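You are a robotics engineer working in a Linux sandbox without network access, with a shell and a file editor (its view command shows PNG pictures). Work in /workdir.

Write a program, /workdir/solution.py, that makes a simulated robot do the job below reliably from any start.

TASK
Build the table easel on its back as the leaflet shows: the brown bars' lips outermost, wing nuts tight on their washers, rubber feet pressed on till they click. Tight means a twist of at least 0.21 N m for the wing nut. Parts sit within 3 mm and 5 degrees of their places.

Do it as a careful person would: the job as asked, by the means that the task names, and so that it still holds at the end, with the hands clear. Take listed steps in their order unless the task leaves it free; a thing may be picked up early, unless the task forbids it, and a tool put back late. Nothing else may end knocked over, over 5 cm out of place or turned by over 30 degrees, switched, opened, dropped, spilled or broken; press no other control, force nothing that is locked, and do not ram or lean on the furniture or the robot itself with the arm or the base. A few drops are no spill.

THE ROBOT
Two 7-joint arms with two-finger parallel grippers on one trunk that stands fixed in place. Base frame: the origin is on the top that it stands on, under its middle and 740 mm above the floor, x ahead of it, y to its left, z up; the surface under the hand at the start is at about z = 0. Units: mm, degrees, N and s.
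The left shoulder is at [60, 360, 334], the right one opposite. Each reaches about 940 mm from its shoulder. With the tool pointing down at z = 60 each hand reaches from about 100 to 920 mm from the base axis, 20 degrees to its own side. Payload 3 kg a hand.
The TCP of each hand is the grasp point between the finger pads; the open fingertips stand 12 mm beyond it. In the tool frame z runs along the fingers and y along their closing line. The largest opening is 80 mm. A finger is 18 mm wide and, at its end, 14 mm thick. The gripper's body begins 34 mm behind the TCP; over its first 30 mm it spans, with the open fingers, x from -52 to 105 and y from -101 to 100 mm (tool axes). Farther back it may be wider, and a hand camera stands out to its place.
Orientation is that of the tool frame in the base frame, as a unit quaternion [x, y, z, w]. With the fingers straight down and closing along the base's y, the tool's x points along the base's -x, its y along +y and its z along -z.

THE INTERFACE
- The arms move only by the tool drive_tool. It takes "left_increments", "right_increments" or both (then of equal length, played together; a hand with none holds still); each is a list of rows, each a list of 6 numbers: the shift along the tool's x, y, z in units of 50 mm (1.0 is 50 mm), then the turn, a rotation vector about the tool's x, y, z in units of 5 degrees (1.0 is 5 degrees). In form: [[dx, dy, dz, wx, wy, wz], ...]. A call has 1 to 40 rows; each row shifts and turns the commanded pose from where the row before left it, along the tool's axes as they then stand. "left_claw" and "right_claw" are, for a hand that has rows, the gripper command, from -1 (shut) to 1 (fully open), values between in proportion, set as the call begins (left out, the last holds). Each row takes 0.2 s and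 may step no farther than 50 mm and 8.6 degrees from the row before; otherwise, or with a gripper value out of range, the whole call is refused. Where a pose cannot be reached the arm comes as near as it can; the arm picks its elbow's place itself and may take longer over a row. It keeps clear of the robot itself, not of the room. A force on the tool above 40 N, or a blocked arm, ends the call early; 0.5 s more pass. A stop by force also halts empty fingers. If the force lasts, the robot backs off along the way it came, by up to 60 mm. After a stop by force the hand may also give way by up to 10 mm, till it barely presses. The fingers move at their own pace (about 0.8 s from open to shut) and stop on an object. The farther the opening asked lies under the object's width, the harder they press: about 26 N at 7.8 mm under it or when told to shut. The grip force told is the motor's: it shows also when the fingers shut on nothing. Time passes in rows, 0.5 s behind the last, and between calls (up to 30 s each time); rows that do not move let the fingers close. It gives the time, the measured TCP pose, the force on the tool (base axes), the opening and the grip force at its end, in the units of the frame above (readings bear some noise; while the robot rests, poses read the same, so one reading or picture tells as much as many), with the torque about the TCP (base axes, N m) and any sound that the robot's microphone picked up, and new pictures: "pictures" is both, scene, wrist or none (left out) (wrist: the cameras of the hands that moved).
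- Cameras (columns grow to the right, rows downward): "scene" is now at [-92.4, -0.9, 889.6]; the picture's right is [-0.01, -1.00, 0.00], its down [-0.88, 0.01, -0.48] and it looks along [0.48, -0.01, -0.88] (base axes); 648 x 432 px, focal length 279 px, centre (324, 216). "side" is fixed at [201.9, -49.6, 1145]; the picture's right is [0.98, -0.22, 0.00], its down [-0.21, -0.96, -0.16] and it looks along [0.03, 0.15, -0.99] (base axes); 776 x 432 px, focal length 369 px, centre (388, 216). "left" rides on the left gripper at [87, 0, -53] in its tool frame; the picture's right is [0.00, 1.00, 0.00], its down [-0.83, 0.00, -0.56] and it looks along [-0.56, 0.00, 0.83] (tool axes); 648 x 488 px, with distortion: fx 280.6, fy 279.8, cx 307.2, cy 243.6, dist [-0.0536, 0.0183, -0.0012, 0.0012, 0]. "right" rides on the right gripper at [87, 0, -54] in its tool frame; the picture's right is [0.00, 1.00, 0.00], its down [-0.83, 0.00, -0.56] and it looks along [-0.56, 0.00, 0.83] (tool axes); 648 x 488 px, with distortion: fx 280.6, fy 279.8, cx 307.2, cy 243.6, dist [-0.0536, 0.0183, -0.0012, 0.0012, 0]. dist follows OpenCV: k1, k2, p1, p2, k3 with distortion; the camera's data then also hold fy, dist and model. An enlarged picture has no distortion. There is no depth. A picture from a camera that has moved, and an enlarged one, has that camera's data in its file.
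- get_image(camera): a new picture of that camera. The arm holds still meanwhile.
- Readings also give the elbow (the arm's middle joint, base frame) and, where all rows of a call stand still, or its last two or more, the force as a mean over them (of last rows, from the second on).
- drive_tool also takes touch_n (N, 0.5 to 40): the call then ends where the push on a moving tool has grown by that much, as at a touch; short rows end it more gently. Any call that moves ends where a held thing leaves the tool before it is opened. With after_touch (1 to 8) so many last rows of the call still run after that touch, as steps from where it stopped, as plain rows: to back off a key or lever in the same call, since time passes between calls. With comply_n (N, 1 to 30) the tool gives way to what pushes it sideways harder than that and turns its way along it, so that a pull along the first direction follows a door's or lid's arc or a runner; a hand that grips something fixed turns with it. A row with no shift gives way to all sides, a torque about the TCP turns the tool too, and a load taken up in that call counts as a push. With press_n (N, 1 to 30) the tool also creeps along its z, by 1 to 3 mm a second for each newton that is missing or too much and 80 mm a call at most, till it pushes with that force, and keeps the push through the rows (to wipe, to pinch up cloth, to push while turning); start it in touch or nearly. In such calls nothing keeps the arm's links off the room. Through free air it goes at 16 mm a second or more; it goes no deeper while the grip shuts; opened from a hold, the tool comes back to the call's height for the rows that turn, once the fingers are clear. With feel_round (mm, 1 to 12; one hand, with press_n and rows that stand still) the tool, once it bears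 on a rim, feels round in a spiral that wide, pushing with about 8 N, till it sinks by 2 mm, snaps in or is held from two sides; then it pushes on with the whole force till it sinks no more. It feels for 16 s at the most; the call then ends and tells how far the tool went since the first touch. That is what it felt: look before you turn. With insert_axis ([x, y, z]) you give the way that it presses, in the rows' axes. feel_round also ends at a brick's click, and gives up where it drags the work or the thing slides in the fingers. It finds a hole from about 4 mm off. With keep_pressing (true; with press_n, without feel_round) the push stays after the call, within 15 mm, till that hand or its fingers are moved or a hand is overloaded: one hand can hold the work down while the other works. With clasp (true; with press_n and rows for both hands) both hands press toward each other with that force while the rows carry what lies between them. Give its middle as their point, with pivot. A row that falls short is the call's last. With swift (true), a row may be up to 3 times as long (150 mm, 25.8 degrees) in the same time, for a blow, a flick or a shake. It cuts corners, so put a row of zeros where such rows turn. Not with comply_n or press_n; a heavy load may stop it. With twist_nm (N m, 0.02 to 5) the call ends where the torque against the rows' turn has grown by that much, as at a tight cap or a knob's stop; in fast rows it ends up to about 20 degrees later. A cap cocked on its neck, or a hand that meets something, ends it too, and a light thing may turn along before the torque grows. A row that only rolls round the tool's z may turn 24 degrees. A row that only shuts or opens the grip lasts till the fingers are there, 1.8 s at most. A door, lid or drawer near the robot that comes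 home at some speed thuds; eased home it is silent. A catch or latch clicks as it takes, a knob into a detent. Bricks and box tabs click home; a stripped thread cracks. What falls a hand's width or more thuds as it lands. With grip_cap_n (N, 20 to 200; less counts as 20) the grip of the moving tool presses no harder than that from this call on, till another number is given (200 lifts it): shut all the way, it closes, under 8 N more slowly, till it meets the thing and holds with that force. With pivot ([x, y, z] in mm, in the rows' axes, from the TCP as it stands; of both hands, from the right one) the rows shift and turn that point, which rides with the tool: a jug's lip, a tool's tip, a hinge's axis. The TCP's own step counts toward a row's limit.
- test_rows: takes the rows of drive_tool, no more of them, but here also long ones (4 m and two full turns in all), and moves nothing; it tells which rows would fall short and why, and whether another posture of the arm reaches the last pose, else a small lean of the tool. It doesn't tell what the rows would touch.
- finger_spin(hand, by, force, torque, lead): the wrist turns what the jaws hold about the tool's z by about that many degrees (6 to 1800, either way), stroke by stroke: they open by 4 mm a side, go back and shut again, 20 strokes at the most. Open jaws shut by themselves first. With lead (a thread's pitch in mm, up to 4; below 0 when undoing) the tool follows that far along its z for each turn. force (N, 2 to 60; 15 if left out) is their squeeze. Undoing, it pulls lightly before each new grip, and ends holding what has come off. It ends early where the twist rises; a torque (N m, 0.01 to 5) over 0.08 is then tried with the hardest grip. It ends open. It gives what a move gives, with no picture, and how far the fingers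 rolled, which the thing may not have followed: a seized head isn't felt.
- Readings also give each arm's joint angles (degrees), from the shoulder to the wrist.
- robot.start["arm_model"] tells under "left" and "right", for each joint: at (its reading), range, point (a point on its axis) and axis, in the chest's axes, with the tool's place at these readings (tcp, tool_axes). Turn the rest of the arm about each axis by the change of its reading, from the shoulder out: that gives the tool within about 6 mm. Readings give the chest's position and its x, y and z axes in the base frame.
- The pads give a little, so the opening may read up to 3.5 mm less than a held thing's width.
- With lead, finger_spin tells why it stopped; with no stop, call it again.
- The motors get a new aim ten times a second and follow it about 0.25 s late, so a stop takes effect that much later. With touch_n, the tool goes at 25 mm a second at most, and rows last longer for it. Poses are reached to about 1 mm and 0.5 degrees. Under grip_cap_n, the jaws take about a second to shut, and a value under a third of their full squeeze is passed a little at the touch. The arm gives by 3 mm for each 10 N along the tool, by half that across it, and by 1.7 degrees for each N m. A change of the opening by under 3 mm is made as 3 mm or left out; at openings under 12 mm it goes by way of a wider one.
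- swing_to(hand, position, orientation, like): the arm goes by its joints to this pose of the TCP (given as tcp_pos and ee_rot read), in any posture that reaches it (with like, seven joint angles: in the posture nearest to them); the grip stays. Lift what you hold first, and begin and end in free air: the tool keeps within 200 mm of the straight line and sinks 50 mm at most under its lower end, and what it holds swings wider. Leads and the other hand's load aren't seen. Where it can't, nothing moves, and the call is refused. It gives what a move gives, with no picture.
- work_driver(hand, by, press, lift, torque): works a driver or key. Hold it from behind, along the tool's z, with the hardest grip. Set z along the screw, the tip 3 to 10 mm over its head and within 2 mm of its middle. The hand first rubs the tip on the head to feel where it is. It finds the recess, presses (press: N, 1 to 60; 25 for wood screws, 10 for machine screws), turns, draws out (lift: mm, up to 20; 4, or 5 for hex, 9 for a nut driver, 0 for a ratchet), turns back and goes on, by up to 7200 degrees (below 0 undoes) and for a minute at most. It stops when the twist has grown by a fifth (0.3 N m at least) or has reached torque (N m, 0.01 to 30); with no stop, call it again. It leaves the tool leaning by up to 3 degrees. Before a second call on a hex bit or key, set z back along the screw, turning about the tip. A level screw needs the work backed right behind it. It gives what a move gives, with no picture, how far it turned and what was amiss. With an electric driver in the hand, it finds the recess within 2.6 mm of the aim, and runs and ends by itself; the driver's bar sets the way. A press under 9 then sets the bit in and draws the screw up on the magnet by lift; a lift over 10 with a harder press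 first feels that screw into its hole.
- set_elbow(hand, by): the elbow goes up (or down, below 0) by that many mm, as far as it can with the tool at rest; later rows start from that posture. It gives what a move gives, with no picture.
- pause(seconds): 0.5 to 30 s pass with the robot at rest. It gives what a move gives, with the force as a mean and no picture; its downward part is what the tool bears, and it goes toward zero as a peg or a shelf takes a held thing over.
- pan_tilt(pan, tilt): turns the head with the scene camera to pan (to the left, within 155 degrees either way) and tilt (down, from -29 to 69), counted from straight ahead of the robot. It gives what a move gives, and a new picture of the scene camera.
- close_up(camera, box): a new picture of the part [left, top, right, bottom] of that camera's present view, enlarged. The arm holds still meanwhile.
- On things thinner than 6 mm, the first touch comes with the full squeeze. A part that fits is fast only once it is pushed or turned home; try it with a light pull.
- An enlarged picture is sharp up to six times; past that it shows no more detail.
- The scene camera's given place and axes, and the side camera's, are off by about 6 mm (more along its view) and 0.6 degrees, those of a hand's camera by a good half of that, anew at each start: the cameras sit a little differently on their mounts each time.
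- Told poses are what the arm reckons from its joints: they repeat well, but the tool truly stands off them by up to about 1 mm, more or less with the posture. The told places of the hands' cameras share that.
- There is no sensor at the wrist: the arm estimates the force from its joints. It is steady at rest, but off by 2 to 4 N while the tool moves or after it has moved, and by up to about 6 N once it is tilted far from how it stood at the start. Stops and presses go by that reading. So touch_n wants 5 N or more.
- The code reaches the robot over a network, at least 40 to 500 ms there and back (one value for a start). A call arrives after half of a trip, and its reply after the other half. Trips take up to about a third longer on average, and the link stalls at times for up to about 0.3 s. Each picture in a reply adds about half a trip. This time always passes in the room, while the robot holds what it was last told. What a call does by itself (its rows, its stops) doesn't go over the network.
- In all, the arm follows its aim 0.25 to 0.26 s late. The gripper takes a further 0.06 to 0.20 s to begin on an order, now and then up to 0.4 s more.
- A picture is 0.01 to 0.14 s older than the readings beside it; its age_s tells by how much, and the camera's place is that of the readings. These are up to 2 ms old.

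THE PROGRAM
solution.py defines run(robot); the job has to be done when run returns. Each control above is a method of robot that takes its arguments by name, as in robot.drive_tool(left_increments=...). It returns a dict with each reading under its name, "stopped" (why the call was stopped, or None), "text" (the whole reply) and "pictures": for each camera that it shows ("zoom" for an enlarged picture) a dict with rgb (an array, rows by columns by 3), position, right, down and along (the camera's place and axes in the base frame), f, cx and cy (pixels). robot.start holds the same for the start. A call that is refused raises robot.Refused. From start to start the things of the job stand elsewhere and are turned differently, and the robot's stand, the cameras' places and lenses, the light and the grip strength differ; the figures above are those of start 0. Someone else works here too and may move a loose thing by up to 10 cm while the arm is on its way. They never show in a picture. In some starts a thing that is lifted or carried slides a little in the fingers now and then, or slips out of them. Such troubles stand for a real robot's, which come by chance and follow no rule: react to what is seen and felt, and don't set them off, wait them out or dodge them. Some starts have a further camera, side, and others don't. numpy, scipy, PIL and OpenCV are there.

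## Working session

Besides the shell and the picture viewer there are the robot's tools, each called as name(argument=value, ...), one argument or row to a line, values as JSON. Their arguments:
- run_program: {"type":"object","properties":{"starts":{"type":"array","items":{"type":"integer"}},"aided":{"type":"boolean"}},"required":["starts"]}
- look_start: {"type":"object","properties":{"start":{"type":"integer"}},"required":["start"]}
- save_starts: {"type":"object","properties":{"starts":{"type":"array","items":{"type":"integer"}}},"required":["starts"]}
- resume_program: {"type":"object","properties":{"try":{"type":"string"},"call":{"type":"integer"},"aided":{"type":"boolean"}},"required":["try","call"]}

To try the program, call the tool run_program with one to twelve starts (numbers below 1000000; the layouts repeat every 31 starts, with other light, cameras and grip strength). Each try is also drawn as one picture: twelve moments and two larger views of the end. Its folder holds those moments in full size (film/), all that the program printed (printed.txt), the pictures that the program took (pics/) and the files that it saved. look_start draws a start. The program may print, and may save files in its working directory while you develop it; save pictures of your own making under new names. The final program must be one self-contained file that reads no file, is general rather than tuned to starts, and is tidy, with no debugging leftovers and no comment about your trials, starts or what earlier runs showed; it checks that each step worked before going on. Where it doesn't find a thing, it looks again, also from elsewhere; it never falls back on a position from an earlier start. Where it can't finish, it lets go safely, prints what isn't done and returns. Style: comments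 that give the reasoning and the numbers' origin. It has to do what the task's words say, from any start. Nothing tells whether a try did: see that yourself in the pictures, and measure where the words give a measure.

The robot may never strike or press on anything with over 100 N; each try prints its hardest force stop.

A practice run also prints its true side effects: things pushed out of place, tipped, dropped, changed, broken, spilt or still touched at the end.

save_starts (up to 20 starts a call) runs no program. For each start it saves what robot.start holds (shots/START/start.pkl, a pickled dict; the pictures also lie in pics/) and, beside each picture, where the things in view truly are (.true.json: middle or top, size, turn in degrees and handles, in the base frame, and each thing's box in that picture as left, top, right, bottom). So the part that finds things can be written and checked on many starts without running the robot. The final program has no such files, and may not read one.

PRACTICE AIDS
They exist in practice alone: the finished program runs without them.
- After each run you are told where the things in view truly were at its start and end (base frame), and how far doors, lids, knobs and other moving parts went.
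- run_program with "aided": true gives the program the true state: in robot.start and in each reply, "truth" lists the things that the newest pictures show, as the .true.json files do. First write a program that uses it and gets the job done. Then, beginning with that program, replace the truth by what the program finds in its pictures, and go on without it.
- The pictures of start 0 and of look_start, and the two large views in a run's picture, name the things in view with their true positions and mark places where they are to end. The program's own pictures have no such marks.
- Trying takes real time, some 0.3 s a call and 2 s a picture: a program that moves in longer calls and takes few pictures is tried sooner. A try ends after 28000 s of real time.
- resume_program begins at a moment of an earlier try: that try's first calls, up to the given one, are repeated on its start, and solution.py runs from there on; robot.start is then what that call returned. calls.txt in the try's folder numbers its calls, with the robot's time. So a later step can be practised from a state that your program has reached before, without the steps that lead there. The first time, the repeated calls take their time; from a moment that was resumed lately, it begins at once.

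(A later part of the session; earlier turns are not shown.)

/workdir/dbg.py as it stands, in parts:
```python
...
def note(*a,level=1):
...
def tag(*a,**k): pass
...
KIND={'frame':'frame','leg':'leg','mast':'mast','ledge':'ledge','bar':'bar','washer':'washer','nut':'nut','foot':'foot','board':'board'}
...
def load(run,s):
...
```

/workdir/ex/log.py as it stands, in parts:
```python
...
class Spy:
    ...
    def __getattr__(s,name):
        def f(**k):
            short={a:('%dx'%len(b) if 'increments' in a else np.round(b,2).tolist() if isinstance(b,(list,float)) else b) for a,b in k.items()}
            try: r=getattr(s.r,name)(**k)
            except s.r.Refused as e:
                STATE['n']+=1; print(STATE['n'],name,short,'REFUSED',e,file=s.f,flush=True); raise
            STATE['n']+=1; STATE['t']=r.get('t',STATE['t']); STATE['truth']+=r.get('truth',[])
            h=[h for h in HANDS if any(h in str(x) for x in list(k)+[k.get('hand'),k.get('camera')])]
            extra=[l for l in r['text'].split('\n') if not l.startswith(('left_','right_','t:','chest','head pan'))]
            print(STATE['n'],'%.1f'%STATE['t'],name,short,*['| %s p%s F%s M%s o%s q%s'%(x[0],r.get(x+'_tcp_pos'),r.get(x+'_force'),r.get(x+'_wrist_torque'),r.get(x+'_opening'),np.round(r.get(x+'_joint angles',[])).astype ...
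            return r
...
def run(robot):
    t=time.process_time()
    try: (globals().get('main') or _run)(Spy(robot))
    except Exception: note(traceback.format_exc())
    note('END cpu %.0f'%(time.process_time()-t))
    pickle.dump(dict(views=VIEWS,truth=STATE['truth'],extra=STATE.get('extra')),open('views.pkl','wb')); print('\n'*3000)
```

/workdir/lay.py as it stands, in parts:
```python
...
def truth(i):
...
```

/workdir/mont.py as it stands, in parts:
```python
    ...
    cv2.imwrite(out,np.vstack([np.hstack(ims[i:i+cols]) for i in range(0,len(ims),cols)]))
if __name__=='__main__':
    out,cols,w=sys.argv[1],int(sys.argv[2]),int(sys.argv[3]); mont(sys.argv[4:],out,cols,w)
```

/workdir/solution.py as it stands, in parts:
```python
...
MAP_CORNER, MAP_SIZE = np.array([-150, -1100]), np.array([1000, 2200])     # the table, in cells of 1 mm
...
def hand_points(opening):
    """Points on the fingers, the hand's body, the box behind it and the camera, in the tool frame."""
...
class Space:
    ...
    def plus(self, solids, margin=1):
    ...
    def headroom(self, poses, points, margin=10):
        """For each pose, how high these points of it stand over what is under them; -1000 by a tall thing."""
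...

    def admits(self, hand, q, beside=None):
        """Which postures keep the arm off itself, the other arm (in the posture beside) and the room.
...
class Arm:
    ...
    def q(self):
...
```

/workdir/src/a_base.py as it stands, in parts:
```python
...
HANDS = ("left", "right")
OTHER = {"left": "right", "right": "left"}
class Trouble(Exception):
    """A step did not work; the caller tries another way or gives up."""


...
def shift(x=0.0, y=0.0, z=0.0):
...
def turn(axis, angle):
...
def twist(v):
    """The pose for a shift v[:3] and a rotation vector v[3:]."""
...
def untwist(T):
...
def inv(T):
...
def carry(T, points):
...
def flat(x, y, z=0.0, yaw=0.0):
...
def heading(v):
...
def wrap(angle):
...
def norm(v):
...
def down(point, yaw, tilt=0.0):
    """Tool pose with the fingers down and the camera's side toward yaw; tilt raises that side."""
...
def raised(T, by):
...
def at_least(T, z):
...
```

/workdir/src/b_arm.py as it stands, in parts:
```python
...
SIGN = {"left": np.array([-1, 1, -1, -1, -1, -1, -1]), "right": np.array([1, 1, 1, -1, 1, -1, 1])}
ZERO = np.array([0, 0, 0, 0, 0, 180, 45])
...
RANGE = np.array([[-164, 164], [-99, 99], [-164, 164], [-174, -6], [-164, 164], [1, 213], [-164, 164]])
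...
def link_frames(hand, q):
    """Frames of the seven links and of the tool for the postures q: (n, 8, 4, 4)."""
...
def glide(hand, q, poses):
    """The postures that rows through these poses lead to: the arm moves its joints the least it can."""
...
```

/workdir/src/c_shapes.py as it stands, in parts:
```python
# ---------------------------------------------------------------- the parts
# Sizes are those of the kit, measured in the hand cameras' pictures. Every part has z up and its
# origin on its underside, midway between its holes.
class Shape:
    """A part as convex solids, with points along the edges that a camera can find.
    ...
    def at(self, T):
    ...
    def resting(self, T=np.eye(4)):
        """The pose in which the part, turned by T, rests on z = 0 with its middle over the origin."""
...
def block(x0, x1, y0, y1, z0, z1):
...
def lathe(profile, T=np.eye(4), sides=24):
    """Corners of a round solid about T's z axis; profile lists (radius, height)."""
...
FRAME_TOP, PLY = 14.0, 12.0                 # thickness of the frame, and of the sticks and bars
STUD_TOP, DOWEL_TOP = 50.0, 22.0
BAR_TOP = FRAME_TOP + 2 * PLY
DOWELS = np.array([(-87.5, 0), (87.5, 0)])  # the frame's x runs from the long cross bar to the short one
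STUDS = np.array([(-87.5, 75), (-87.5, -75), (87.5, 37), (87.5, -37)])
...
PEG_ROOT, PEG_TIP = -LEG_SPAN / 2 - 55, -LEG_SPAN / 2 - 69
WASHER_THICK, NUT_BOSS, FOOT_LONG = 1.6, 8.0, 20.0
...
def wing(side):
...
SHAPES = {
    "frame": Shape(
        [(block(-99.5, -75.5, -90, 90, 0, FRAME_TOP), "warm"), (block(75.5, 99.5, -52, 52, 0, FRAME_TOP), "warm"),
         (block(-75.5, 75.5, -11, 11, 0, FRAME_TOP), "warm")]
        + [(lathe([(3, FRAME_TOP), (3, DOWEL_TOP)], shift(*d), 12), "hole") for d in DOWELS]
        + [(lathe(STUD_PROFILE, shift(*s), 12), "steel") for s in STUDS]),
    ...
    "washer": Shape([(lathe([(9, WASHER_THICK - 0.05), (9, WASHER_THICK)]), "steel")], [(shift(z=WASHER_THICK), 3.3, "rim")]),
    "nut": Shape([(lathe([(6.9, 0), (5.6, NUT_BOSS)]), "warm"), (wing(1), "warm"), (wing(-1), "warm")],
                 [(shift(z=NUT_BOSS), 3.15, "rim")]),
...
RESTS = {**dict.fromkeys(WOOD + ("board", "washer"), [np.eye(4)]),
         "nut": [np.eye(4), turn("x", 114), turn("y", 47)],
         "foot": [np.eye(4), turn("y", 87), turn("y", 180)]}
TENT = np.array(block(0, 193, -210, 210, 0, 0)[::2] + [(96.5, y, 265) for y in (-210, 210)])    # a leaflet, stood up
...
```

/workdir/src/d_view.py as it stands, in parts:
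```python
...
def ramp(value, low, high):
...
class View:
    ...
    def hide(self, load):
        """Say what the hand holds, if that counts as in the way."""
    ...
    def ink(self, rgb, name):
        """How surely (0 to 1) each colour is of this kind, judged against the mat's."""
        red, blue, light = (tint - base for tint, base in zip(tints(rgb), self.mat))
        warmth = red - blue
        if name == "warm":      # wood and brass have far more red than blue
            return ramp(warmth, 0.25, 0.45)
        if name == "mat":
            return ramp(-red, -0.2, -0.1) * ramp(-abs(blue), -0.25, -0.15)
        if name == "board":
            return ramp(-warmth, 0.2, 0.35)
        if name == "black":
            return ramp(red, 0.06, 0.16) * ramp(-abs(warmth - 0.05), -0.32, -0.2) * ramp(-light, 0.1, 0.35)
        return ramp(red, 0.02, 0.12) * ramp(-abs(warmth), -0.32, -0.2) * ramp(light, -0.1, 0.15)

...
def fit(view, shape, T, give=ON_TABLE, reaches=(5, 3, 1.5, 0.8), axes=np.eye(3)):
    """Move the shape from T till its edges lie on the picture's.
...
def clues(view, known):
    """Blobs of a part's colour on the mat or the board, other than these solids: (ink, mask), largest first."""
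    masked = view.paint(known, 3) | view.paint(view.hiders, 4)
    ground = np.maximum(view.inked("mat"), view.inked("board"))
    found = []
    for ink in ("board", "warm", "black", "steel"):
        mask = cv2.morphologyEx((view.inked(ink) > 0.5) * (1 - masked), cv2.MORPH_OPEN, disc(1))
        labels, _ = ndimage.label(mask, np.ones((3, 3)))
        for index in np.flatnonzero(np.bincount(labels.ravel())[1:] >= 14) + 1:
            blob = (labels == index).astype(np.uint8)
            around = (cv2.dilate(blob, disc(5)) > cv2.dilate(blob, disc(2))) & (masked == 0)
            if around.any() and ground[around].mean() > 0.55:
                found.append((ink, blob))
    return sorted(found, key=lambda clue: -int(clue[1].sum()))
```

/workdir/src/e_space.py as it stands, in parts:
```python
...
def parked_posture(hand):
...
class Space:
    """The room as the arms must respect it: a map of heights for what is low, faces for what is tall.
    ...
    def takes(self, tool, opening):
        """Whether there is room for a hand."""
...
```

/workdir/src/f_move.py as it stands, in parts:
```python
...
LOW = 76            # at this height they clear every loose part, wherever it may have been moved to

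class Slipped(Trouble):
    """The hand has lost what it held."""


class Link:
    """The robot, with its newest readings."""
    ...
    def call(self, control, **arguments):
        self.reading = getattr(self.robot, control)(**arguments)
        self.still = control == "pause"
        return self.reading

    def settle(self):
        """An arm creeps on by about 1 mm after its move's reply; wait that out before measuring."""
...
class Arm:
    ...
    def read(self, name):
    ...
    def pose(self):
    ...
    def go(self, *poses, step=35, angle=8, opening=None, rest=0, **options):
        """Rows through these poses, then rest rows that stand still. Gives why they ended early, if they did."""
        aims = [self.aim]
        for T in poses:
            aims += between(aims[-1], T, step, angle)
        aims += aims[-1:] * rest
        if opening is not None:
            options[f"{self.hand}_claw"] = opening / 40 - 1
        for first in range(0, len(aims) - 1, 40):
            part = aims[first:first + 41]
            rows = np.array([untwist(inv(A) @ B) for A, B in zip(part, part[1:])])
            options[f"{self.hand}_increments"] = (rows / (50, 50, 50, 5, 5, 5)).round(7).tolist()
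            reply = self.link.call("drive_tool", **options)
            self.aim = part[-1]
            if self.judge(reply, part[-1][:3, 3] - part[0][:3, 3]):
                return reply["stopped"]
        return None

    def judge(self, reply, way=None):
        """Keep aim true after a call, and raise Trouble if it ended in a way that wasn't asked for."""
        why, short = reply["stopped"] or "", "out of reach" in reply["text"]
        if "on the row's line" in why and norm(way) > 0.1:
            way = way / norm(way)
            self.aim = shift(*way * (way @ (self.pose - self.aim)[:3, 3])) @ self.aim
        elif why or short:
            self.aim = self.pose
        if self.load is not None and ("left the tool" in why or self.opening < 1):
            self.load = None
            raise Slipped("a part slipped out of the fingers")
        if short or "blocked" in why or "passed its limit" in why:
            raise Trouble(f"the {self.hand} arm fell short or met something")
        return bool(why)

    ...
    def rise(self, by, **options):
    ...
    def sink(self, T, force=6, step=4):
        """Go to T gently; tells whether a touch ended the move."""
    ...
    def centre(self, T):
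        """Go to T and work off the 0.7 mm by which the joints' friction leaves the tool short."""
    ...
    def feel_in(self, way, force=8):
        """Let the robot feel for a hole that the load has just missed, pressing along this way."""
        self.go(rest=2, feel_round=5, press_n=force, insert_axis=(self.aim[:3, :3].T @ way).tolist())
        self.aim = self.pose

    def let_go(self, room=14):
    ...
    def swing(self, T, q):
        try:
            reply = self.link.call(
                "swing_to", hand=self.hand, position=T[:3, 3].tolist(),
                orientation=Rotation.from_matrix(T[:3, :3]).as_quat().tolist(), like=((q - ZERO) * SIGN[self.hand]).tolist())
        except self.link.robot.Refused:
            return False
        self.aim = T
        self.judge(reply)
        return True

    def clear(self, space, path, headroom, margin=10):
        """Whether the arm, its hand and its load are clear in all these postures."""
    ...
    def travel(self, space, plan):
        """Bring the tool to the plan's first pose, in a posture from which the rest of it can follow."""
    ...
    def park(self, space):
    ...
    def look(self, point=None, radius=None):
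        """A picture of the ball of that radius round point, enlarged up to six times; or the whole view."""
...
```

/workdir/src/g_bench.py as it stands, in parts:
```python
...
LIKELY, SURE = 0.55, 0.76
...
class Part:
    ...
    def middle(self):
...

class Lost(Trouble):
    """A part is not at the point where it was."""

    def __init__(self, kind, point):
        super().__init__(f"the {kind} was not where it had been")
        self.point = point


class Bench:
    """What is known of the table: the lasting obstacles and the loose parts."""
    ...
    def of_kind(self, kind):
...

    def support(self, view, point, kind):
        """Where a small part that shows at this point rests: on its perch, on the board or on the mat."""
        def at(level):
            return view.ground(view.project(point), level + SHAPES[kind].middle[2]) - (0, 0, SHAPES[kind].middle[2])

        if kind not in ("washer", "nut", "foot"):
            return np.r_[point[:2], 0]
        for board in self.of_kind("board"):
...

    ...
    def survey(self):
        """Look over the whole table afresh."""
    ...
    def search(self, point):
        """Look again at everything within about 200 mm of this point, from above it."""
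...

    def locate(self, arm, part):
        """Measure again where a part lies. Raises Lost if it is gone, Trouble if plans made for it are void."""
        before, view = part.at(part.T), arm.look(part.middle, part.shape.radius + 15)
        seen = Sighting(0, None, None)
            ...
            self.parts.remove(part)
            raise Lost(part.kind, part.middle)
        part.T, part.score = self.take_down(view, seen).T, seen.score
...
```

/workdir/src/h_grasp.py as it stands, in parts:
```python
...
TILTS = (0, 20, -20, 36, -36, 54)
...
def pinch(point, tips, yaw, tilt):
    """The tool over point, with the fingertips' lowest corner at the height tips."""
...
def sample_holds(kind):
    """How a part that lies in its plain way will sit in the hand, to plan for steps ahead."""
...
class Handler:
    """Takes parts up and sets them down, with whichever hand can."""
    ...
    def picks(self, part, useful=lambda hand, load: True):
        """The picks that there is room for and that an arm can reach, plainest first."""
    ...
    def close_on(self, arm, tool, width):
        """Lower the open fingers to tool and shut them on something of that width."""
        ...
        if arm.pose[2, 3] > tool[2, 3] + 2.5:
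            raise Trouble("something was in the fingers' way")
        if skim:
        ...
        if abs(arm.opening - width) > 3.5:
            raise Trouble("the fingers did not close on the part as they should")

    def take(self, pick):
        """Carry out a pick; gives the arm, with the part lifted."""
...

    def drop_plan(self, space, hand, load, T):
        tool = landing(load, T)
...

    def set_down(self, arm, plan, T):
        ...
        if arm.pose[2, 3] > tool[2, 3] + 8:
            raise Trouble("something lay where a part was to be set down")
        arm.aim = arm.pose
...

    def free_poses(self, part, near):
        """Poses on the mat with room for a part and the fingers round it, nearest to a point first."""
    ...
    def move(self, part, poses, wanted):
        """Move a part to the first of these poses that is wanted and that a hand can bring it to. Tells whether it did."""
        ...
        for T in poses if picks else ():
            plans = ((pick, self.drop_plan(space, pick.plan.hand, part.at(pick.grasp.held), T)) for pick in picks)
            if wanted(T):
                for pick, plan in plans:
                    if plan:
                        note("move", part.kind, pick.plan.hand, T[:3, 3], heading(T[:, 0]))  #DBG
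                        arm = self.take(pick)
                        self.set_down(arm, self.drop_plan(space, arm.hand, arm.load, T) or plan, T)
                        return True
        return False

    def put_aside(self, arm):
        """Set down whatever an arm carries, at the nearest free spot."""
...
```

```bash
cd /workdir && python - <<'E'
def sub(p,*pairs):
    s=open(p).read()
    for a,b in pairs:
        assert s.count(a)==1,(p,a,s.count(a))
        s=s.replace(a,b)
    open(p,'w').write(s)
sub('src/c_shapes.py',('''(5.6, NUT_BOSS)]), "warm"), (wing(1), "warm"), (wing(-1), "warm")]''','''(5.6, NUT_BOSS)]), "brass"), (wing(1), "brass"), (wing(-1), "brass")]'''))
sub('src/d_view.py',('''        if name == "warm":      # wood and brass have far more red than blue
            return ramp(warmth, 0.25, 0.45)
''','''        if name in ("wood", "brass"):       # both have far more red than blue, but brass is yellower
            yellow = ramp(-red - blue, -0.12, 0.08)
            return ramp(warmth, 0.25, 0.45) * (yellow if name == "brass" else 1 - yellow)
'''),
('''("board", "warm", "black", "steel")''','''("board", "wood", "brass", "black", "steel")'''))
for p in ('src/c_shapes.py','src/d_view.py'):
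    s=open(p).read().replace('"warm"','"wood"'); open(p,'w').write(s)
sub('src/a_base.py',('''    """A step did not work; the caller tries another way or gives up."""
''','''    """A step did not work. point, if given, is where things may no longer lie as they did."""

    def __init__(self, reason, point=None):
        super().__init__(reason)
        self.point = point
'''))
sub('src/f_move.py',('''class Slipped(Trouble):
    """The hand has lost what it held."""


''',''),
('''raise Slipped("a part slipped out of the fingers")''','''raise Trouble("a part slipped out of the fingers", self.pose[:3, 3])'''),
('''        self.reading = getattr(self.robot, control)(**arguments)
''','''        try:
            self.reading = getattr(self.robot, control)(**arguments)
        except self.robot.Refused as refusal:
            raise Trouble(f"the robot refused {control}") from refusal
'''),
("except self.link.robot.Refused:","except Trouble:"),
("self.go(rest=2, feel_round","self.go(rest=3, feel_round"))
sub('src/g_bench.py',('''class Lost(Trouble):
    """A part is not at the point where it was."""

    def __init__(self, kind, point):
        super().__init__(f"the {kind} was not where it had been")
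        self.point = point


''',''),
('''raise Lost(part.kind, part.middle)''','''raise Trouble(f"the {part.kind} was not where it had been", part.middle)'''),
(''' Raises Lost if it is gone, Trouble if plans made for it are void.''',''' Raises Trouble if the plans made for it are void.'''),
('''    def support(self, view''','''    def on_table(self, points):
        cells = np.clip((points[:, :2] - MAP_CORNER).astype(int), 0, MAP_SIZE - 1)
        return self.table[cells[:, 0], cells[:, 1]].all()

    def support(self, view'''))
sub('src/h_grasp.py',('''            plans = ((pick, self.drop_plan(space, pick.plan.hand, part.at(pick.grasp.held), T)) for pick in picks)
            if wanted(T):
                for pick, plan in plans:
                    if plan:
                        note("move", part.kind, pick.plan.hand, T[:3, 3], heading(T[:, 0]))  #DBG
                        arm = self.take(pick)
                        self.set_down(arm, self.drop_plan(space, arm.hand, arm.load, T) or plan, T)
                        return True
''','''            plans = ((pick, self.drop_plan(space, pick.plan.hand, part.at(pick.grasp.held), T)) for pick in picks)
            pick, plan = next(((pick, plan) for pick, plan in plans if plan), (None, None))
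            if plan and wanted(T):
                note("move", part.kind, pick.plan.hand, T[:3, 3], heading(T[:, 0]))  #DBG
                arm = self.take(pick)
                self.set_down(arm, self.drop_plan(space, arm.hand, arm.load, T) or plan, T)
                return True
'''),
('''raise Trouble("something was in the fingers' way")''','''raise Trouble("something was in the fingers' way", tool[:3, 3])'''),
('''did not close on the part as they should")''','''did not close on the part as they should", tool[:3, 3])'''),
('''where a part was to be set down")''','''where a part was to be set down", tool[:3, 3])'''),
('''    def drop_plan(self''','''    def hold(self, frame, plan):
        """Grip one of the easel's sticks at the plan's last pose, and stay there."""
        arm, grip = self.arms[plan.hand], inv(frame.T) @ plan.poses[-1]
        arm.travel(self.bench.space(), plan)
        arm.grip(34)
        self.bench.locate(arm, frame)
        self.close_on(arm, frame.T @ grip, 18.5)
        arm.anchored = True
        return arm

    def drop_plan(self'''))
E
cat > src/i_steps.py <<'E'


# ---------------------------------------------------------------- the leaflet's steps

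# The easel's pose, the room without the easel, and the room with it.
Site = namedtuple("Site", "F loose space")
Way = namedtuple("Way", "plan holder")      # the working hand's plan, and that of the hand that holds the easel
LEGS = [flat(*(a + b) / 2, FRAME_TOP, heading(b - a)) for a, b in zip(STUDS[:2], STUDS[2:])]
NUT_SEAT = BAR_TOP + WASHER_THICK
NUT_START = STUD_TOP - 4.4                  # a nut sinks this far before the thread begins


def plainest(plans):
    """The first plan in a plain posture, or else the least awkward one."""
    best = None
    for plan in filter(None, plans):
        best = min(best or plan, plan, key=lambda plan: plan.cost)
        if best.cost < 1:
            break
    return best


def holder_for(site, plan, spots):
    """A plan for the other hand to grip the easel at one of these spots while plan is carried out."""
    hand = OTHER[plan.hand]
    for tilt, spot_pose, yaw in itertools.product(TILTS, spots, (0, 180)):
        tool = site.F @ spot_pose @ pinch((0, 0), -1, yaw, tilt)
        if site.space.takes(tool, 34):
            holder = site.space.plan(hand, [raised(tool, 80), tool], beside=plan.path[-1])
            if holder and all(site.space.admits(plan.hand, plan.path, q).all() for q in holder.path[[0, -1]]):
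                return holder
    return None


def measure_load(arm, view, give, reaches, slides):
    """How the load truly sits in the fingers, and the support for that; slides are the slips to reckon with."""
    view.hide(None)
    expected, best = view.tool @ arm.load.T, (None, -1)
    for slip in [np.zeros(6)] + slides:
        T = view.tool @ twist(slip) @ arm.load.T
        found = fit(view, arm.load.shape, T, np.array(give, float), reaches, T[:3, :3])
        best = max(best, found, key=lambda find: find[1])
        if best[1] > 0.7:
            break
    note("in hand", arm.load.kind, untwist(inv(expected) @ best[0]), "%.2f" % best[1])  #DBG
    tag(view, "in hand", kind=arm.load.kind, T0=expected, T1=best[0], score=best[1])  #DBG
    return inv(view.tool) @ best[0], best[1]


class Lay:
    """Lay a stick or a bar over its two pins."""
    phase = "wood"
    SLIDES = [(x, 0, z, 0, pitch, 0) for pitch in (0, 3, -3, 7, -7, 12, -12) for x in (0, 6, -6) for z in (0, 3)]

    def __init__(self, name, kind, place):
        self.name, self.kind, self.place = name, kind, place
        self.drop = (DOWEL_TOP if kind == "mast" else STUD_TOP) - place[2, 3]
        self.hover = STUD_TOP + 22 - place[2, 3]
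        self.adds = {name: list(zip(SHAPES[kind].at(place), SHAPES[kind].inks))}

    def way(self, site, hand, load):
        T = site.F @ self.place
        tool = T @ inv(load.T)
        if site.loose.headroom(T, load.shape.cloud)[0] > 3 and site.space.takes(tool, 38):
            plan = site.space.plan(hand, [raised(tool, self.hover), tool])
            return plan and Way(plan, None)
        return None

    def carry_out(self, job, way):
        arm, frame = job.arms[way.plan.hand], job.frame
        arm.travel(job.bench.space(), way.plan)
        # A hole clears its pin by 0.55 mm, and the pin's chamfer adds 1 mm; later tries are nudged by as much.
        for nudge in ((0, 0), (0, 0), (1.3, 0), (-1.3, 0), (0, 1.3), (0, -1.3)):
            view = arm.look(carry(arm.pose, (30, 0, 0)), 300)
            held, support = measure_load(arm, view, (10, 3, 1, 1, 1.5, 2), (3, 1.5, 0.8, 0.5), self.SLIDES)
            if support > 0.4:
                arm.load.T = held
            view.hide(arm.load)
            job.bench.locate(arm, frame, view)
            tool = frame.T @ self.place @ shift(*nudge) @ inv(arm.load.T)
            arm.go(raised(tool, self.hover - 8))
            arm.centre(raised(tool, self.drop + 2.5))
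            arm.sink(raised(arm.aim, -self.drop - 6), 6, 3)
            note("left to go", arm.pose[2, 3] - tool[2, 3])  #DBG
            if arm.pose[2, 3] < tool[2, 3] + 2.2:
                break
            arm.go(raised(tool, self.hover), step=10)
        else:
            raise Trouble(f"the {self.name} would not go over its pins")
        load, arm.aim = arm.load, arm.pose
        arm.let_go()
        arm.go(raised(tool, 85), step=20)
        place = frame.T @ self.place
        view = arm.look(carry(place, load.shape.middle), load.shape.radius + 15)
        T, support = fit(view, load.shape, place, np.array([1.5, 1.5, 1, 0.5, 1, 1]), (3, 1.5, 0.8), place[:3, :3])
        off = norm(carry(T, load.shape.corners) - carry(place, load.shape.corners)).max()
        note("laid", self.name, untwist(inv(place) @ T), "%.1f %.2f" % (off, support))  #DBG
        tag(view, "laid", kind=self.kind, T0=place, T1=T, score=support)  #DBG
        if support < 0.4 or off > 5:
            job.bench.parts.append(load.at(T))
            raise Trouble(f"the {self.name} did not stay in its place")


def sight_stud(job, arm, stud):
    """Where a stud's axis meets the table, from a close look."""
    for _ in range(2):
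        T = shift(*carry(job.frame.T, (*stud, 0)))
        view = arm.look(T[:3, 3] + (0, 0, 45), 14)
        S, support = fit(view, SHAPES["stud"], T, np.array([10, 10, 0, 0, 0, 0.0]), (3, 2, 1, 0.6))
        note("stud", (S - T)[:2, 3], "%.2f" % support)  #DBG
        tag(view, "stud", kind="stud", T0=T, T1=S, score=support)  #DBG
        if support > 0.45:
            return S[:3, 3]
        job.bench.locate(arm, job.frame)
    return carry(job.frame.T, (*stud, 0))


class Thread:
    """Put a washer or a nut on its stud."""
    phase = "nuts"
    SLIDES = [(x, 0, z, 0, pitch, 0) for pitch in (0, 15, -15) for x in (0, 2.5, -2.5) for z in (0, 2.5)]

    def __init__(self, kind, index):
        self.name, self.kind, self.stud = f"{kind} {index + 1}", kind, STUDS[index]
        self.rest = BAR_TOP if kind == "washer" else NUT_START
        radius, height = (9, WASHER_THICK) if kind == "washer" else (16.5, 18)
        self.adds = {self.name: [(lathe([(radius, self.rest), (radius, self.rest + height)], shift(*self.stud), 12), None)]}
        self.yaw = 0.0          # how the part was put on, against the frame

    def way(self, site, hand, load):
        def plan(yaw):
            tool = site.F @ flat(*self.stud, STUD_TOP, yaw) @ inv(load.T)
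            lowest = raised(tool, max(self.rest - STUD_TOP, BAR_TOP + 1.5 - carry(tool, hand_points(0))[:, 2].min()))
            return site.space.takes(lowest, 28) and site.space.plan(hand, [raised(tool, 44), lowest])

        # Fingers that close across the bar are farthest from its lip.
        best = plainest(plan(yaw) for yaw in (90, 270, 60, 120, 240, 300, 30, 150, 210, 330, 0, 180))
        return best and Way(best, None)

    def carry_out(self, job, way):
        arm = job.arms[way.plan.hand]
        arm.travel(job.bench.space(), way.plan)
        view = arm.look(carry(arm.pose @ arm.load.T, arm.load.shape.middle), arm.load.shape.radius + 8)
        held, support = measure_load(arm, view, (3, 1, 0.7, 2, 5, 10 * (self.kind == "nut")), (2, 1, 0.6), self.SLIDES)
        # What the pick told is surer than this slanting view, unless the part has slid.
        change = untwist(inv(arm.load.T) @ held)
        if support > 0.45 and (norm(change[:3]) > 1.5 or norm(change[3:5]) > 6):
            arm.load.T = held
        top = sight_stud(job, arm, self.stud) + (0, 0, STUD_TOP)
        yaw = heading((arm.aim @ arm.load.T)[:, 0])
        tool, deep = flat(*top, yaw) @ inv(arm.load.T), STUD_TOP - self.rest
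        arm.go(raised(tool, 12))
        arm.centre(raised(tool, 2.5))
        arm.sink(raised(arm.aim, -deep - 5), 5, 2)
        note("depth", tool[2, 3] - arm.pose[2, 3])  #DBG
        if arm.pose[2, 3] > tool[2, 3] - 0.6 * deep:
            arm.aim = arm.pose
            arm.feel_in((0, 0, -1))
            note("felt", (tool - arm.pose)[:3, 3])  #DBG
            if arm.pose[2, 3] > tool[2, 3] - 0.6 * deep:
                raise Trouble(f"the {self.name} would not go over its stud")
        self.yaw, arm.aim = yaw - heading(job.frame.T[:, 0]), arm.pose
        arm.let_go(9)
        arm.go(raised(tool, 44), step=12)
        place = flat(*top[:2], self.rest, yaw)
        view = arm.look(place[:3, 3] + (0, 0, 5), 24)
        view.hiders += SHAPES["stud"].at(shift(*top[:2])) * (self.kind == "washer")
        T, support = fit(view, SHAPES[self.kind], place, np.array([1, 1, 1, 2, 2, 20.0 * (self.kind == "nut")]), (3, 2, 1, 0.6))
        note("threaded", self.name, untwist(inv(place) @ T), "%.2f" % support)  #DBG
        tag(view, "threaded", kind=self.kind, T0=place, T1=T, score=support)  #DBG
        if support < 0.3:
            raise Trouble(f"the {self.name} is not on its stud", top)


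class Tighten:
    """Run a nut down by half turns and tighten it, while the other hand holds the far end of the easel."""
    phase, kind = "nuts", None
    GRIP = 14           # the TCP over the nut's underside: the pads have the boss, and the wings between them

    def __init__(self, nut):
        self.name, self.nut, self.stud = f"tightening {nut.name}", nut, nut.stud
        self.spots = [shift(150, 0, FRAME_TOP)] if self.stud[0] < 0 else [leg @ shift(-126) for leg in LEGS]
        self.adds = {nut.name: [(lathe([(16.5, NUT_SEAT), (16.5, NUT_SEAT + 18)], shift(*self.stud), 12), None)]}
        self.bottom = NUT_START

    def strokes(self, site, hand, beside=None):
        """Plans for a half turn clockwise, plainest first."""
        point = carry(site.F, (*self.stud, NUT_SEAT + self.GRIP))
        plans = []
        for yaw in range(0, 360, 45):
            poses = [down(point, yaw - turned) for turned in (0, 60, 90, 120, 180)]
            if site.loose.headroom(poses, hand_points(20)).min() > 0:
                plans.append(site.space.plan(hand, [raised(poses[0], 55)] + poses, 3, beside))
        return sorted(filter(None, plans), key=lambda plan: plan.cost)

    def way(self, site, hand, _):
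        for plan in self.strokes(site, hand)[:2]:
            holder = holder_for(site, plan, self.spots)
            if holder:
                return Way(plan, holder)
        return None

    def sight(self, job, arm):
        """The nut's pose on its stud."""
        F = job.frame.T
        view = arm.look(carry(F, (*self.stud, self.bottom + 9)), 24)
        starts = [F @ flat(*self.stud, self.bottom, self.nut.yaw + yaw) for yaw in range(0, 180, 20)]
        fits = [fit(view, SHAPES["nut"], T, np.array([3, 3, 1.5, 0, 0, 20.0]), (3, 2, 1, 0.6)) for T in starts]
        T, support = max(fits, key=lambda found: found[1])
        note("nut", untwist(inv(starts[0]) @ T), "%.2f" % support)  #DBG
        tag(view, "nut", kind="nut", T0=starts[0], T1=T, score=support)  #DBG
        if support < 0.4:
            job.bench.locate(arm, job.frame)
            raise Trouble(f"the {self.nut.name} was not made out on its stud")
        return T

    def stroke(self, arm, start, angle):
        """Grip the nut from above start, turn it by up to angle and let go. Tells whether it was tight."""
        arm.sink(start, 7, 5)
        if arm.pose[2, 3] > start[2, 3] + 3:
            raise Trouble("the fingers came down on a nut's wing")
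        arm.grip(0)
        slack = arm.opening
        # Aiming 1.5 mm deeper presses with 4 N and follows the thread.
        arm.rise(-1.5)
        stopped = arm.go(*[arm.aim @ turn("z", angle * share) for share in (0.5, 1)], angle=23, twist_nm=0.5)
        # On a seated nut the pads slip round the boss till the wings wedge them apart: by 1.2 mm at 0.5 N m.
        wedged, loaded = arm.opening - slack, arm.read("wrist_torque")[2]
        arm.grip(max(18, arm.opening + 4))
        torque = abs(loaded - arm.read("wrist_torque")[2])
        note("stroke", round(angle), stopped, "slack %.1f wedged %.1f torque %.2f z %.1f" % (slack, wedged, torque, arm.pose[2, 3]))  #DBG
        return (wedged > 0.8 or stopped is not None) and torque > 0.35

    def carry_out(self, job, way):
        holder = job.hold(job.frame, way.holder)
        arm = holder.other
        plan = next(iter(self.strokes(job.site(), arm.hand, holder.q)), None)
        if not plan:
            raise Trouble("there was no room to turn a nut")
        arm.travel(job.bench.space(), plan)
        arm.grip(18)
        first, nut = heading(plan.poses[0][:, 0]), self.sight(job, arm)
        turned = (first - heading(nut[:, 0]) + 10) % 180 - 10       # where in the stroke the wings now stand
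        for _ in range(22):
            start = down((*nut[:2, 3], self.bottom + self.GRIP), first - turned)
            back = wrap(heading(arm.aim[:, 0]) - first + 90) - 90 + turned
            arm.go(at_least(arm.aim, start[2, 3] + 33), step=15)
            arm.go(*[arm.aim @ turn("z", back * share) for share in (0.5, 1)], angle=23)
            arm.go(raised(start, 30))
            tight = self.stroke(arm, start, 180 - turned)
            self.nut.yaw = heading(arm.pose[:, 0]) - heading(job.frame.T[:, 0])
            self.bottom = max(self.bottom - (180 - turned) / 360, NUT_SEAT)     # the pitch is 1 mm
            turned = (first - heading(arm.pose[:, 0]) + 10) % 180 - 10
            if tight:
                break
        arm.go(raised(arm.aim, 55), step=15)
        seated = self.sight(job, arm)[2, 3] < NUT_SEAT + 3
        holder.let_go()
        holder.go(raised(holder.aim, 80), step=20)
        if not (tight and seated):
            raise Trouble(f"the {self.nut.name} did not come tight on its washer")


class Press:
    """Press a foot on its peg, while the other hand holds that leg."""
    phase, kind = "feet", "foot"
    RUN = PEG_ROOT - PEG_TIP + 10       # the push starts 10 mm before the peg
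    SLIDES = [(x, 0, z, 0, pitch, 0) for pitch in (0, 15, -15) for x in (0, 3, -3) for z in (0, 3)]

    def __init__(self, index):
        self.name, self.leg = f"foot {index + 1}", LEGS[index]
        self.place = self.leg @ shift(PEG_ROOT, 0, PLY / 2) @ turn("y", -90)
        self.adds = {self.name: [(SHAPES["foot"].at(self.place)[0], None)]}

    def seated(self, F, load):
        return min((F @ self.place @ turn("z", flip) @ inv(load.T) for flip in (0, 180)), key=lambda tool: tool[2, 2])

    def way(self, site, hand, load):
        tool, along = self.seated(site.F, load), (site.F @ self.leg)[:3, 0]
        start, end = shift(*-self.RUN * along) @ tool, shift(*10 * along) @ tool
        if tool[2, 2] < -0.5 and site.space.takes(tool, 30) and site.space.takes(start, 30):
            plan = site.space.plan(hand, [raised(start, 60), start, end])
            holder = plan and holder_for(site, plan, [self.leg @ shift(x) for x in (40, 15, 55)])
            return holder and Way(plan, holder)
        return None

    def carry_out(self, job, way):
        arm, frame = job.arms[way.plan.hand], job.frame
        arm.travel(job.bench.space(), way.plan)
        arm.anchored = True
        holder = job.hold(frame, way.holder)
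        leg = frame.T @ self.leg
        view = arm.look(carry(arm.pose @ arm.load.T, arm.load.shape.middle), 22)
        held, support = measure_load(arm, view, (0.7, 1, 3, 2, 5, 0), (2, 1, 0.6), self.SLIDES)
        change = untwist(inv(arm.load.T) @ held)
        if support > 0.45 and (norm(change[:3]) > 1.5 or norm(change[3:5]) > 6):
            arm.load.T = held
        along = leg[:3, 0]
        arm.go(shift(*-self.RUN * along) @ self.seated(frame.T, arm.load), step=15)
        view = arm.look(carry(leg, (PEG_ROOT, 0, 6)), 35)
        T, support = fit(view, SHAPES["leg"], leg, np.array([3, 3, 0, 0, 0, 0.0]), (3, 2, 1, 0.6))
        note("peg", untwist(inv(leg) @ T), "%.2f" % support)  #DBG
        tag(view, "peg", kind="leg", T0=leg, T1=T, score=support)  #DBG
        tool = shift(*(T - leg)[:3, 3] * (support > 0.4)) @ self.seated(frame.T, arm.load)
        arm.centre(shift(*(7 - self.RUN) * along) @ tool)
        clicked = self.push(arm, tool, along)
        if clicked:
            arm.let_go()
        arm.go(shift(*-self.RUN * along) @ tool, step=8)
        arm.anchored = False
        holder.let_go()
        for hand in (holder, arm):
            hand.go(raised(hand.aim, 70), step=20)
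        if not clicked:
            raise Trouble(f"the {self.name} did not click")

    @staticmethod
    def push(arm, tool, along):
        """Push the foot over the peg and home; tells whether it clicked."""
        def short():
            return (tool - arm.pose)[:3, 3] @ along

        arm.sink(shift(*14 * along) @ arm.aim, 6, 2)
        note("short", short())  #DBG
        if short() > 8:
            arm.aim = arm.pose
            arm.feel_in(along)
            note("felt", short())  #DBG
            if short() > 8:
                return False
        # The push grows by about 5 N a step; such fits take 24 N at the most.
        before = arm.read("force")
        for _ in range(10):
            if "heard" in arm.link.reading["text"] or (before - arm.read("force")) @ along > 28:
                break
            arm.go(shift(*2.5 * along) @ arm.aim, step=1.3)
            note("push", round(short(), 1), (before - arm.read("force")) @ along, "heard" in arm.link.reading["text"])  #DBG
        clicked, arm.aim = "heard" in arm.link.reading["text"], arm.pose
        return clicked


NUTS = [Thread("nut", index) for index in range(4)]
STEPS = [Lay("mast", "mast", shift(z=FRAME_TOP)), Lay("first leg", "leg", LEGS[0]), Lay("second leg", "leg", LEGS[1]),
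         # A bar's lip is on its +y side, and has to face away from the frame's middle.
         Lay("ledge", "ledge", flat(*DOWELS[0], FRAME_TOP + PLY, 90)), Lay("top bar", "bar", flat(*DOWELS[1], FRAME_TOP + PLY, -90)),
         *[Thread("washer", index) for index in range(4)], *NUTS, *map(Tighten, NUTS), Press(0), Press(1)]


@lru_cache(None)
def easel(done):
    """The easel's shape once so many steps are done."""
    pieces = {"frame": list(zip(SHAPES["frame"].solids, SHAPES["frame"].inks))}
    for step in STEPS[:done]:
        pieces.update(step.adds)
    return Shape([solid for piece in pieces.values() for solid in piece])
E
cat > src/j_job.py <<'E'


# ---------------------------------------------------------------- the job

class Job(Handler):
    def __init__(self, robot):
        link = Link(robot)
        super().__init__(link, Bench(link))
        self.done = 0           # how many of the steps are
        self.placed_for = None  # the phase for which the easel's place was last chosen

    def find(self, kind):
        """The loose parts of a kind, the surest first; if none is known, the whole table is looked over again."""
        if not self.bench.of_kind(kind):
            self.bench.survey()
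        parts = self.bench.of_kind(kind)
        if not parts:
            raise Trouble(f"no {kind} is to be seen")
        return [part for part in parts if part.score > SURE] or sorted(parts, key=lambda part: -part.score)

    @property
    def frame(self):
        return self.find("frame")[0]

    def site(self, index=None, F=None, without=()):
        """The room as it will be at a step, with the easel at F."""
        index, F = self.done if index is None else index, self.frame.T if F is None else F
        used_up = {step.kind for step in STEPS[self.done:index + 1]} - {step.kind for step in STEPS[index + 1:]}
        loose = self.bench.space(*without, *[part for part in self.bench.parts if part.kind in used_up | {"frame"}])
        return Site(F, loose, loose.plus(easel(index).at(F)))

    def possible(self, index, F):
        step, site = STEPS[index], self.site(index, F)
        loads = [Part(step.kind, SHAPES[step.kind], held) for held in sample_holds(step.kind)] if step.kind else [None]
        return any(step.way(site, hand, load) for hand in HANDS for load in loads)

    def workplaces(self):
        """Free poses for the easel, best first: between the arms, with the pegs toward the right."""
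        space, shape = self.bench.space(self.frame), easel(self.done)
        outline = np.vstack([shape.cloud[::3] * (1, 1, 0) + step for step in lathe([(12, 0)], sides=4)])
        spots = sorted(itertools.product(range(220, 440, 30), range(-600, 440, 40), range(0, 360, 30)),
                       key=lambda s: abs(s[0] - 310) / 60 + abs(s[1] - 120) / 130 + abs(wrap(s[2] - 90)) / 90)
        for x, y, yaw in spots:
            T = flat(x, y, 0, yaw)
            if space.headroom(T, outline)[0] >= 0 and self.bench.on_table(carry(T, outline)):
                yield T

    def make_room(self):
        """Move the easel, if need be, to where the rest of this phase can be done; failing that, the next step."""
        def suits(steps):
            return lambda F: all(self.possible(index, F) for index in steps)

        phase = STEPS[self.done].phase
        horizons = [[index for index in range(self.done, len(STEPS)) if STEPS[index].phase == phase], [self.done]]
        for steps in horizons[self.placed_for == phase:]:
            if suits(steps[::-1])(self.frame.T) or self.move(self.frame, itertools.islice(self.workplaces(), 250), suits(steps[::-1])):
                self.placed_for = phase
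                return
        raise Trouble("no place was found for the easel")

    def deliveries(self, step, part):
        """(pick, way) for the picks after which the same hand can do the step."""
        site, ways = self.site(without=[part]), {}

        def way(hand, load):
            key = hand, load.T.round(1).tobytes()
            if key not in ways:
                ways[key] = step.way(site, hand, load)
            return ways[key]

        return ((pick, way(pick.plan.hand, part.at(pick.grasp.held))) for pick in self.picks(part, way))

    def fetch(self, step):
        """Take up a part for the step, and give the way to do it. A part that lies badly is first set down better."""
        goal = carry(self.frame.T, np.mean(next(iter(step.adds.values()))[0][0], 0))
        for _ in range(3):
            parts = sorted(self.find(step.kind), key=lambda part: norm(part.middle - goal))
            for part in parts:
                options = list(itertools.islice(self.deliveries(step, part), 4))
                if options:
                    pick, way = min(options, key=lambda o: o[0].grasp.cost + o[0].plan.cost + o[1].plan.cost)
                    note("fetch", step.name, pick.plan.hand, part.middle, "costs %.1f %.1f %.1f" % (pick.grasp.cost, pick.plan.cost, way.plan.cost))  #DBG
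                    self.take(pick)
                    return way
            if not any(self.move(part, itertools.islice(self.free_poses(part, goal), 400),
                                 lambda T: any(self.deliveries(step, part.at(T)))) for part in parts):
                break
        raise Trouble(f"no {step.kind} could be reached")

    def recover(self, trouble):
        """Get both hands empty and up, and look again where things may have changed."""
        for arm in self.arms.values():
            arm.aim, arm.anchored = arm.pose, False
            if arm.load is None and arm.aim[2, 3] < LOW:
                arm.let_go(8)
            if arm.aim[2, 3] < LOW + 20:
                arm.go(at_least(arm.aim, LOW + 20), step=10)
        for arm in self.arms.values():
            if arm.load is not None:
                self.put_aside(arm)
        if trouble.point is not None:
            self.bench.search(trouble.point)

    def do(self, step):
        self.make_room()
        if step.kind:
            way = self.fetch(step)
        else:
            ways = [step.way(self.site(), hand, None) for hand in HANDS]
            way = min(filter(None, ways), key=lambda way: way.plan.cost + way.holder.cost)
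        step.carry_out(self, way)
        self.done += 1
        self.frame.shape = self.bench.shapes["frame"] = easel(self.done)

    def build(self):
        """Do the steps in order. Each gets eight tries; gives the trouble that stopped the work, if one did."""
        trouble, tries = None, 0
        while self.done < len(STEPS) and tries < 8:
            try:
                if trouble:
                    self.recover(trouble)
                if self.bench.table is None:
                    self.bench.survey()
                note("STEP", STEPS[self.done].name)  #DBG
                self.do(STEPS[self.done])
                trouble, tries = None, 0
            except Trouble as caught:
                note("TROUBLE", caught)  #DBG
                trouble, tries = caught, tries + 1
        return trouble

    def stand_back(self):
        for action in (lambda: self.recover(Trouble("")), *[lambda a=arm: a.park(self.bench.space()) for arm in self.arms.values()]):
            try:
                action()
            except Trouble as trouble:
                print(f"While standing back, {trouble}.")


def run(robot):
    job = Job(robot)
    trouble = job.build()
    job.stand_back()
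    if trouble:
        print(f"Stopped because {trouble}. Not done:", ", ".join(step.name for step in STEPS[job.done:]))
    else:
        print("The easel is built.")
    note("RESULT", job.done, len(STEPS), trouble)  #DBG
E
python - <<'E'
s=open('/workdir/src/g_bench.py').read()
s=s.replace('def locate(self, arm, part):','def locate(self, arm, part, view=None):').replace("part.at(part.T), arm.look(","part.at(part.T), view or arm.look(")
open('/workdir/src/g_bench.py','w').write(s)
E
python build.py ex/log.py && python -c "
import ast;ast.parse(open('solution.py').read())" && python -m pyflakes solution.py 2>/dev/null | head; python -c "
from dbg import *
t=time.time(); print([len(easel(i).point) for i in range(len(STEPS)+1)], time.time()-t)"
```

```text
[1012, 1206, 1490, 1774, 2006, 2186, 2186, 2186, 2186, 2186, 2186, 2186, 2186, 2186, 2186, 2186, 2186, 2186, 2186, 2186] 0.5913639068603516
```

```bash
cd /workdir && cat > dry.py <<'E'
import dbg,sys,lay,traceback
from dbg import *
EV=[]
def nt(*a,level=1):
    if a[0] in('fetch','move','TROUBLE'): EV.append(a)
dbg.note=nt
class Fake:
    class Refused(Exception): pass
    def __init__(s):
        s.q={h:parked_posture(h) for h in HANDS}; s.o={h:80. for h in HANDS}; s.start=s.reply(); s.start['pictures']={h:None for h in HANDS}; s.n=dict(rows=0,swing=0)
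    def reply(s,text=''):
        r=dict(stopped=None,text=text)
        for h in HANDS:
            T=link_frames(h,s.q[h])[0,7]; r.update({h+'_tcp_pos':T[:3,3],h+'_ee_rot':Rotation.from_matrix(T[:3,:3]).as_quat(),h+'_joint angles':(s.q[h]-ZERO)*SIGN[h],h+'_opening':s.o[h]})
        return r
    def pause(s,**k): return s.reply()
    def drive_tool(s,**k):
        h='left' if 'left_increments' in k else 'right'; T=link_frames(h,s.q[h])[0,7]; P=[]
        for r in k[h+'_increments']: T=T@twist(np.array(r)*(50,50,50,5,5,5)); P.append(T)
        p=glide(h,s.q[h],P+[T,T]); s.n['rows']+=len(P)
        if h+'_claw' in k: s.o[h]=max((k[h+'_claw']+1)*40,15)
        if ((p[-1]<RANGE[:,0])|(p[-1]>RANGE[:,1])).any(): return s.reply('out of reach')
        s.q[h]=p[-1]; return s.reply()
    def swing_to(s,hand,like,**k): s.q[hand]=np.array(like)*SIGN[hand]+ZERO; s.n['swing']+=1; return s.reply()
Bench.locate=lambda *a: None
Bench.search=lambda *a: None
def close_on(self,arm,tool,width): arm.go(tool); arm.grip(0)
Handler.close_on=close_on
def simple(self,job,way):
    arm=job.arms[way.plan.hand]
    if isinstance(self,Tighten):
        h=job.hold(job.frame,way.holder); plan=next(iter(self.strokes(job.site(),arm.hand,h.q)),None)
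        if not plan: raise Trouble('no room to turn')
        arm.travel(job.bench.space(),plan); arm.go(*plan.poses[1:]); arm.rise(55); h.let_go(); h.rise(80); EV.append(('fetch','T',arm.hand,0,'%.1f %.1f'%(plan.cost,way.holder.cost))); return
    arm.travel(job.bench.space(),way.plan)
    if way.holder: arm.anchored=True; h=job.hold(job.frame,way.holder)
    arm.go(*way.plan.poses[1:]); arm.let_go(); arm.rise(70)
    if way.holder: h.let_go(); h.rise(70)
for c in (Lay,Thread,Tighten,Press): c.carry_out=simple
def scene(i):
    tr=lay.truth(i); parts=[]; tall=[np.array([(-1,0,0,710.)])]
    for t in tr:
        k=t['name'].split()[-1]; c=np.array(t['centre']); yaw=t['yaw']
        if k=='leaflet': tall.append(ConvexHull(carry(flat(*c[:2],0,yaw+90 if np.cos(np.radians(yaw+90))>0 else yaw-90)@shift(-96.5),TENT)).equations)
        if k not in KIND: continue
        r=np.eye(4)
        if k=='nut' and t['tilt']>30: r=RESTS[k][1 if t['tilt']>80 else 2]
        if k=='foot' and t['tilt']>30: r=RESTS[k][1]
        if k=='leg': yaw-=0
        z={'washer':17,'board':0}.get(k,9 if k in('nut','foot') and c[2]>15 else 0)
        parts.append(Part(k,SHAPES[k],flat(*c[:2],z,yaw+180*(k=='ledge'))@SHAPES[k].resting(r)))
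    W=[p for p in parts if p.kind=='washer']; parts=[p for p in parts if p.kind!='board']
    if len(W)<4: W=[Part('washer',SHAPES['washer'],flat(242,y,17,90)) for y in(-92,-144,-196,-248)]; parts=[p for p in parts if p.kind!='washer']+W; EV.append(('madeup',))
    m=np.mean([w.T[:3,3] for w in W],0); parts.append(Part('board',SHAPES['board'],flat(*m[:2],0,heading(W[0].T[:,0])+180)@shift(0,48)))
    for k,n in(('nut',4),('foot',2)):
        for j in range(n-sum(p.kind==k for p in parts)): parts.append(Part(k,SHAPES[k],flat(420+40*j,m[1]-200-50*(k=='nut'),0))); EV.append(('madeup',))
    if len(tall)==1: tall.append(ConvexHull(carry(flat(482,parts[0].T[1,3]*0+[p for p in parts if p.kind=='frame'][0].T[1,3]-30),TENT)).equations)
    my=[p for p in parts if p.kind=='mast'][0].middle[1]
    room=Space(None,tall).plus([np.array(block(215,320,my+45,my+200,0,22))]+[lathe([(95,0),(95,150)],shift(45,y)) for y in(360,-360)])
    return parts,room
if __name__=='__main__':
  for i in map(int,sys.argv[1:]):
    EV.clear(); t0=time.time(); r=Fake(); job=Job(r); job.bench.parts,job.bench.room=scene(i); job.bench.table=np.ones(MAP_SIZE,np.uint8)
    job.bench.survey=lambda: None
    try: tr=job.build(); job.stand_back()
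    except Exception: tr=traceback.format_exc()
    print(i,'done',job.done,tr,'cpu %.0f'%(time.time()-t0),r.n,' '.join({'fetch':lambda a:a[2][0]+('' if max(map(float,a[4].replace('costs','').split()))<4 else '!'),'move':lambda a:'[%s %s %d,%d,%d]'%(a[1],a[2][0],*a[3][:2],a[4]),'TROUBLE':lambda a:'<%s>'%a[1],'madeup':lambda a:'?'}[a[0]](a) for a in EV),flush=True)
E
(timeout 500 python dry.py 0 1 2 3 & timeout 500 python dry.py 4 5 7 21; wait) 2>&1 | cut -c1-700
```

```text
0 done 1 the right arm found no way cpu 3 {'rows': 164, 'swing': 0} ? ? [frame r 310,120,90] l r <the right arm found no way> r <the right arm found no way> r <the right arm found no way> r <the right arm found no way> r <the right arm found no way> r <the right arm found no way> r <the right arm found no way> r <the right arm found no way>
4 done 6 the right arm found no way cpu 7 {'rows': 580, 'swing': 1} [frame l 280,160,90] l r l r r [frame r 310,240,59] r! r! <the right arm found no way> r! <the right arm found no way> r! <the right arm found no way> r! <the right arm found no way> r! <the right arm found no way> r! <the right arm found no way> r! <the right arm found no way> r! <the right arm found no way>
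While standing back, the right arm found no way.
1 done 0 the right arm found no way cpu 5 {'rows': 159, 'swing': 0} [frame l 340,280,150] r <the right arm found no way> <the right arm found no way> <the right arm found no way> <the right arm found no way> <the right arm found no way> <the right arm found no way> <the right arm found no way> <the right arm found no way>
2 done 0 the left arm fell short or met something cpu 1 {'rows': 16, 'swing': 9} l! <the left arm fell short or met something> l! <the left arm fell short or met something> l! <the left arm fell short or met something> l! <the left arm fell short or met something> l! <the left arm fell short or met something> l! <the left arm fell short or met something> l! <the left arm fell short or met something> l! <the left arm fell short or met something>
5 done 1 the right arm found no way cpu 3 {'rows': 123, 'swing': 1} [frame l 310,40,119] l r <the right arm found no way> r <the right arm found no way> r <the right arm found no way> r <the right arm found no way> r <the right arm found no way> r <the right arm found no way> r <the right arm found no way> r <the right arm found no way>
3 done 4 no bar could be reached cpu 2 {'rows': 472, 'swing': 2} [frame r 310,200,29] l <the left arm found no way> l r l r <no bar could be reached> <no bar could be reached> <no bar could be reached> <no bar could be reached> <no bar could be reached> <no bar could be reached> <no bar could be reached> <no bar could be reached>
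7 done 0 the left arm found no way cpu 3 {'rows': 557, 'swing': 0} ? l! <the left arm found no way> l! <the left arm found no way> l! <the left arm found no way> l! <the left arm found no way> l! <the left arm found no way> l! <the left arm found no way> l! <the left arm found no way> l! <the left arm found no way>
21 done 13 the left arm found no way cpu 7 {'rows': 1031, 'swing': 4} l l l r r [frame l 310,120,29] r! r! r r r l r r <the left arm found no way> <the left arm found no way> <the left arm found no way> <the left arm found no way> <the left arm found no way> <the left arm found no way> <the left arm found no way> <the left arm found no way>
```

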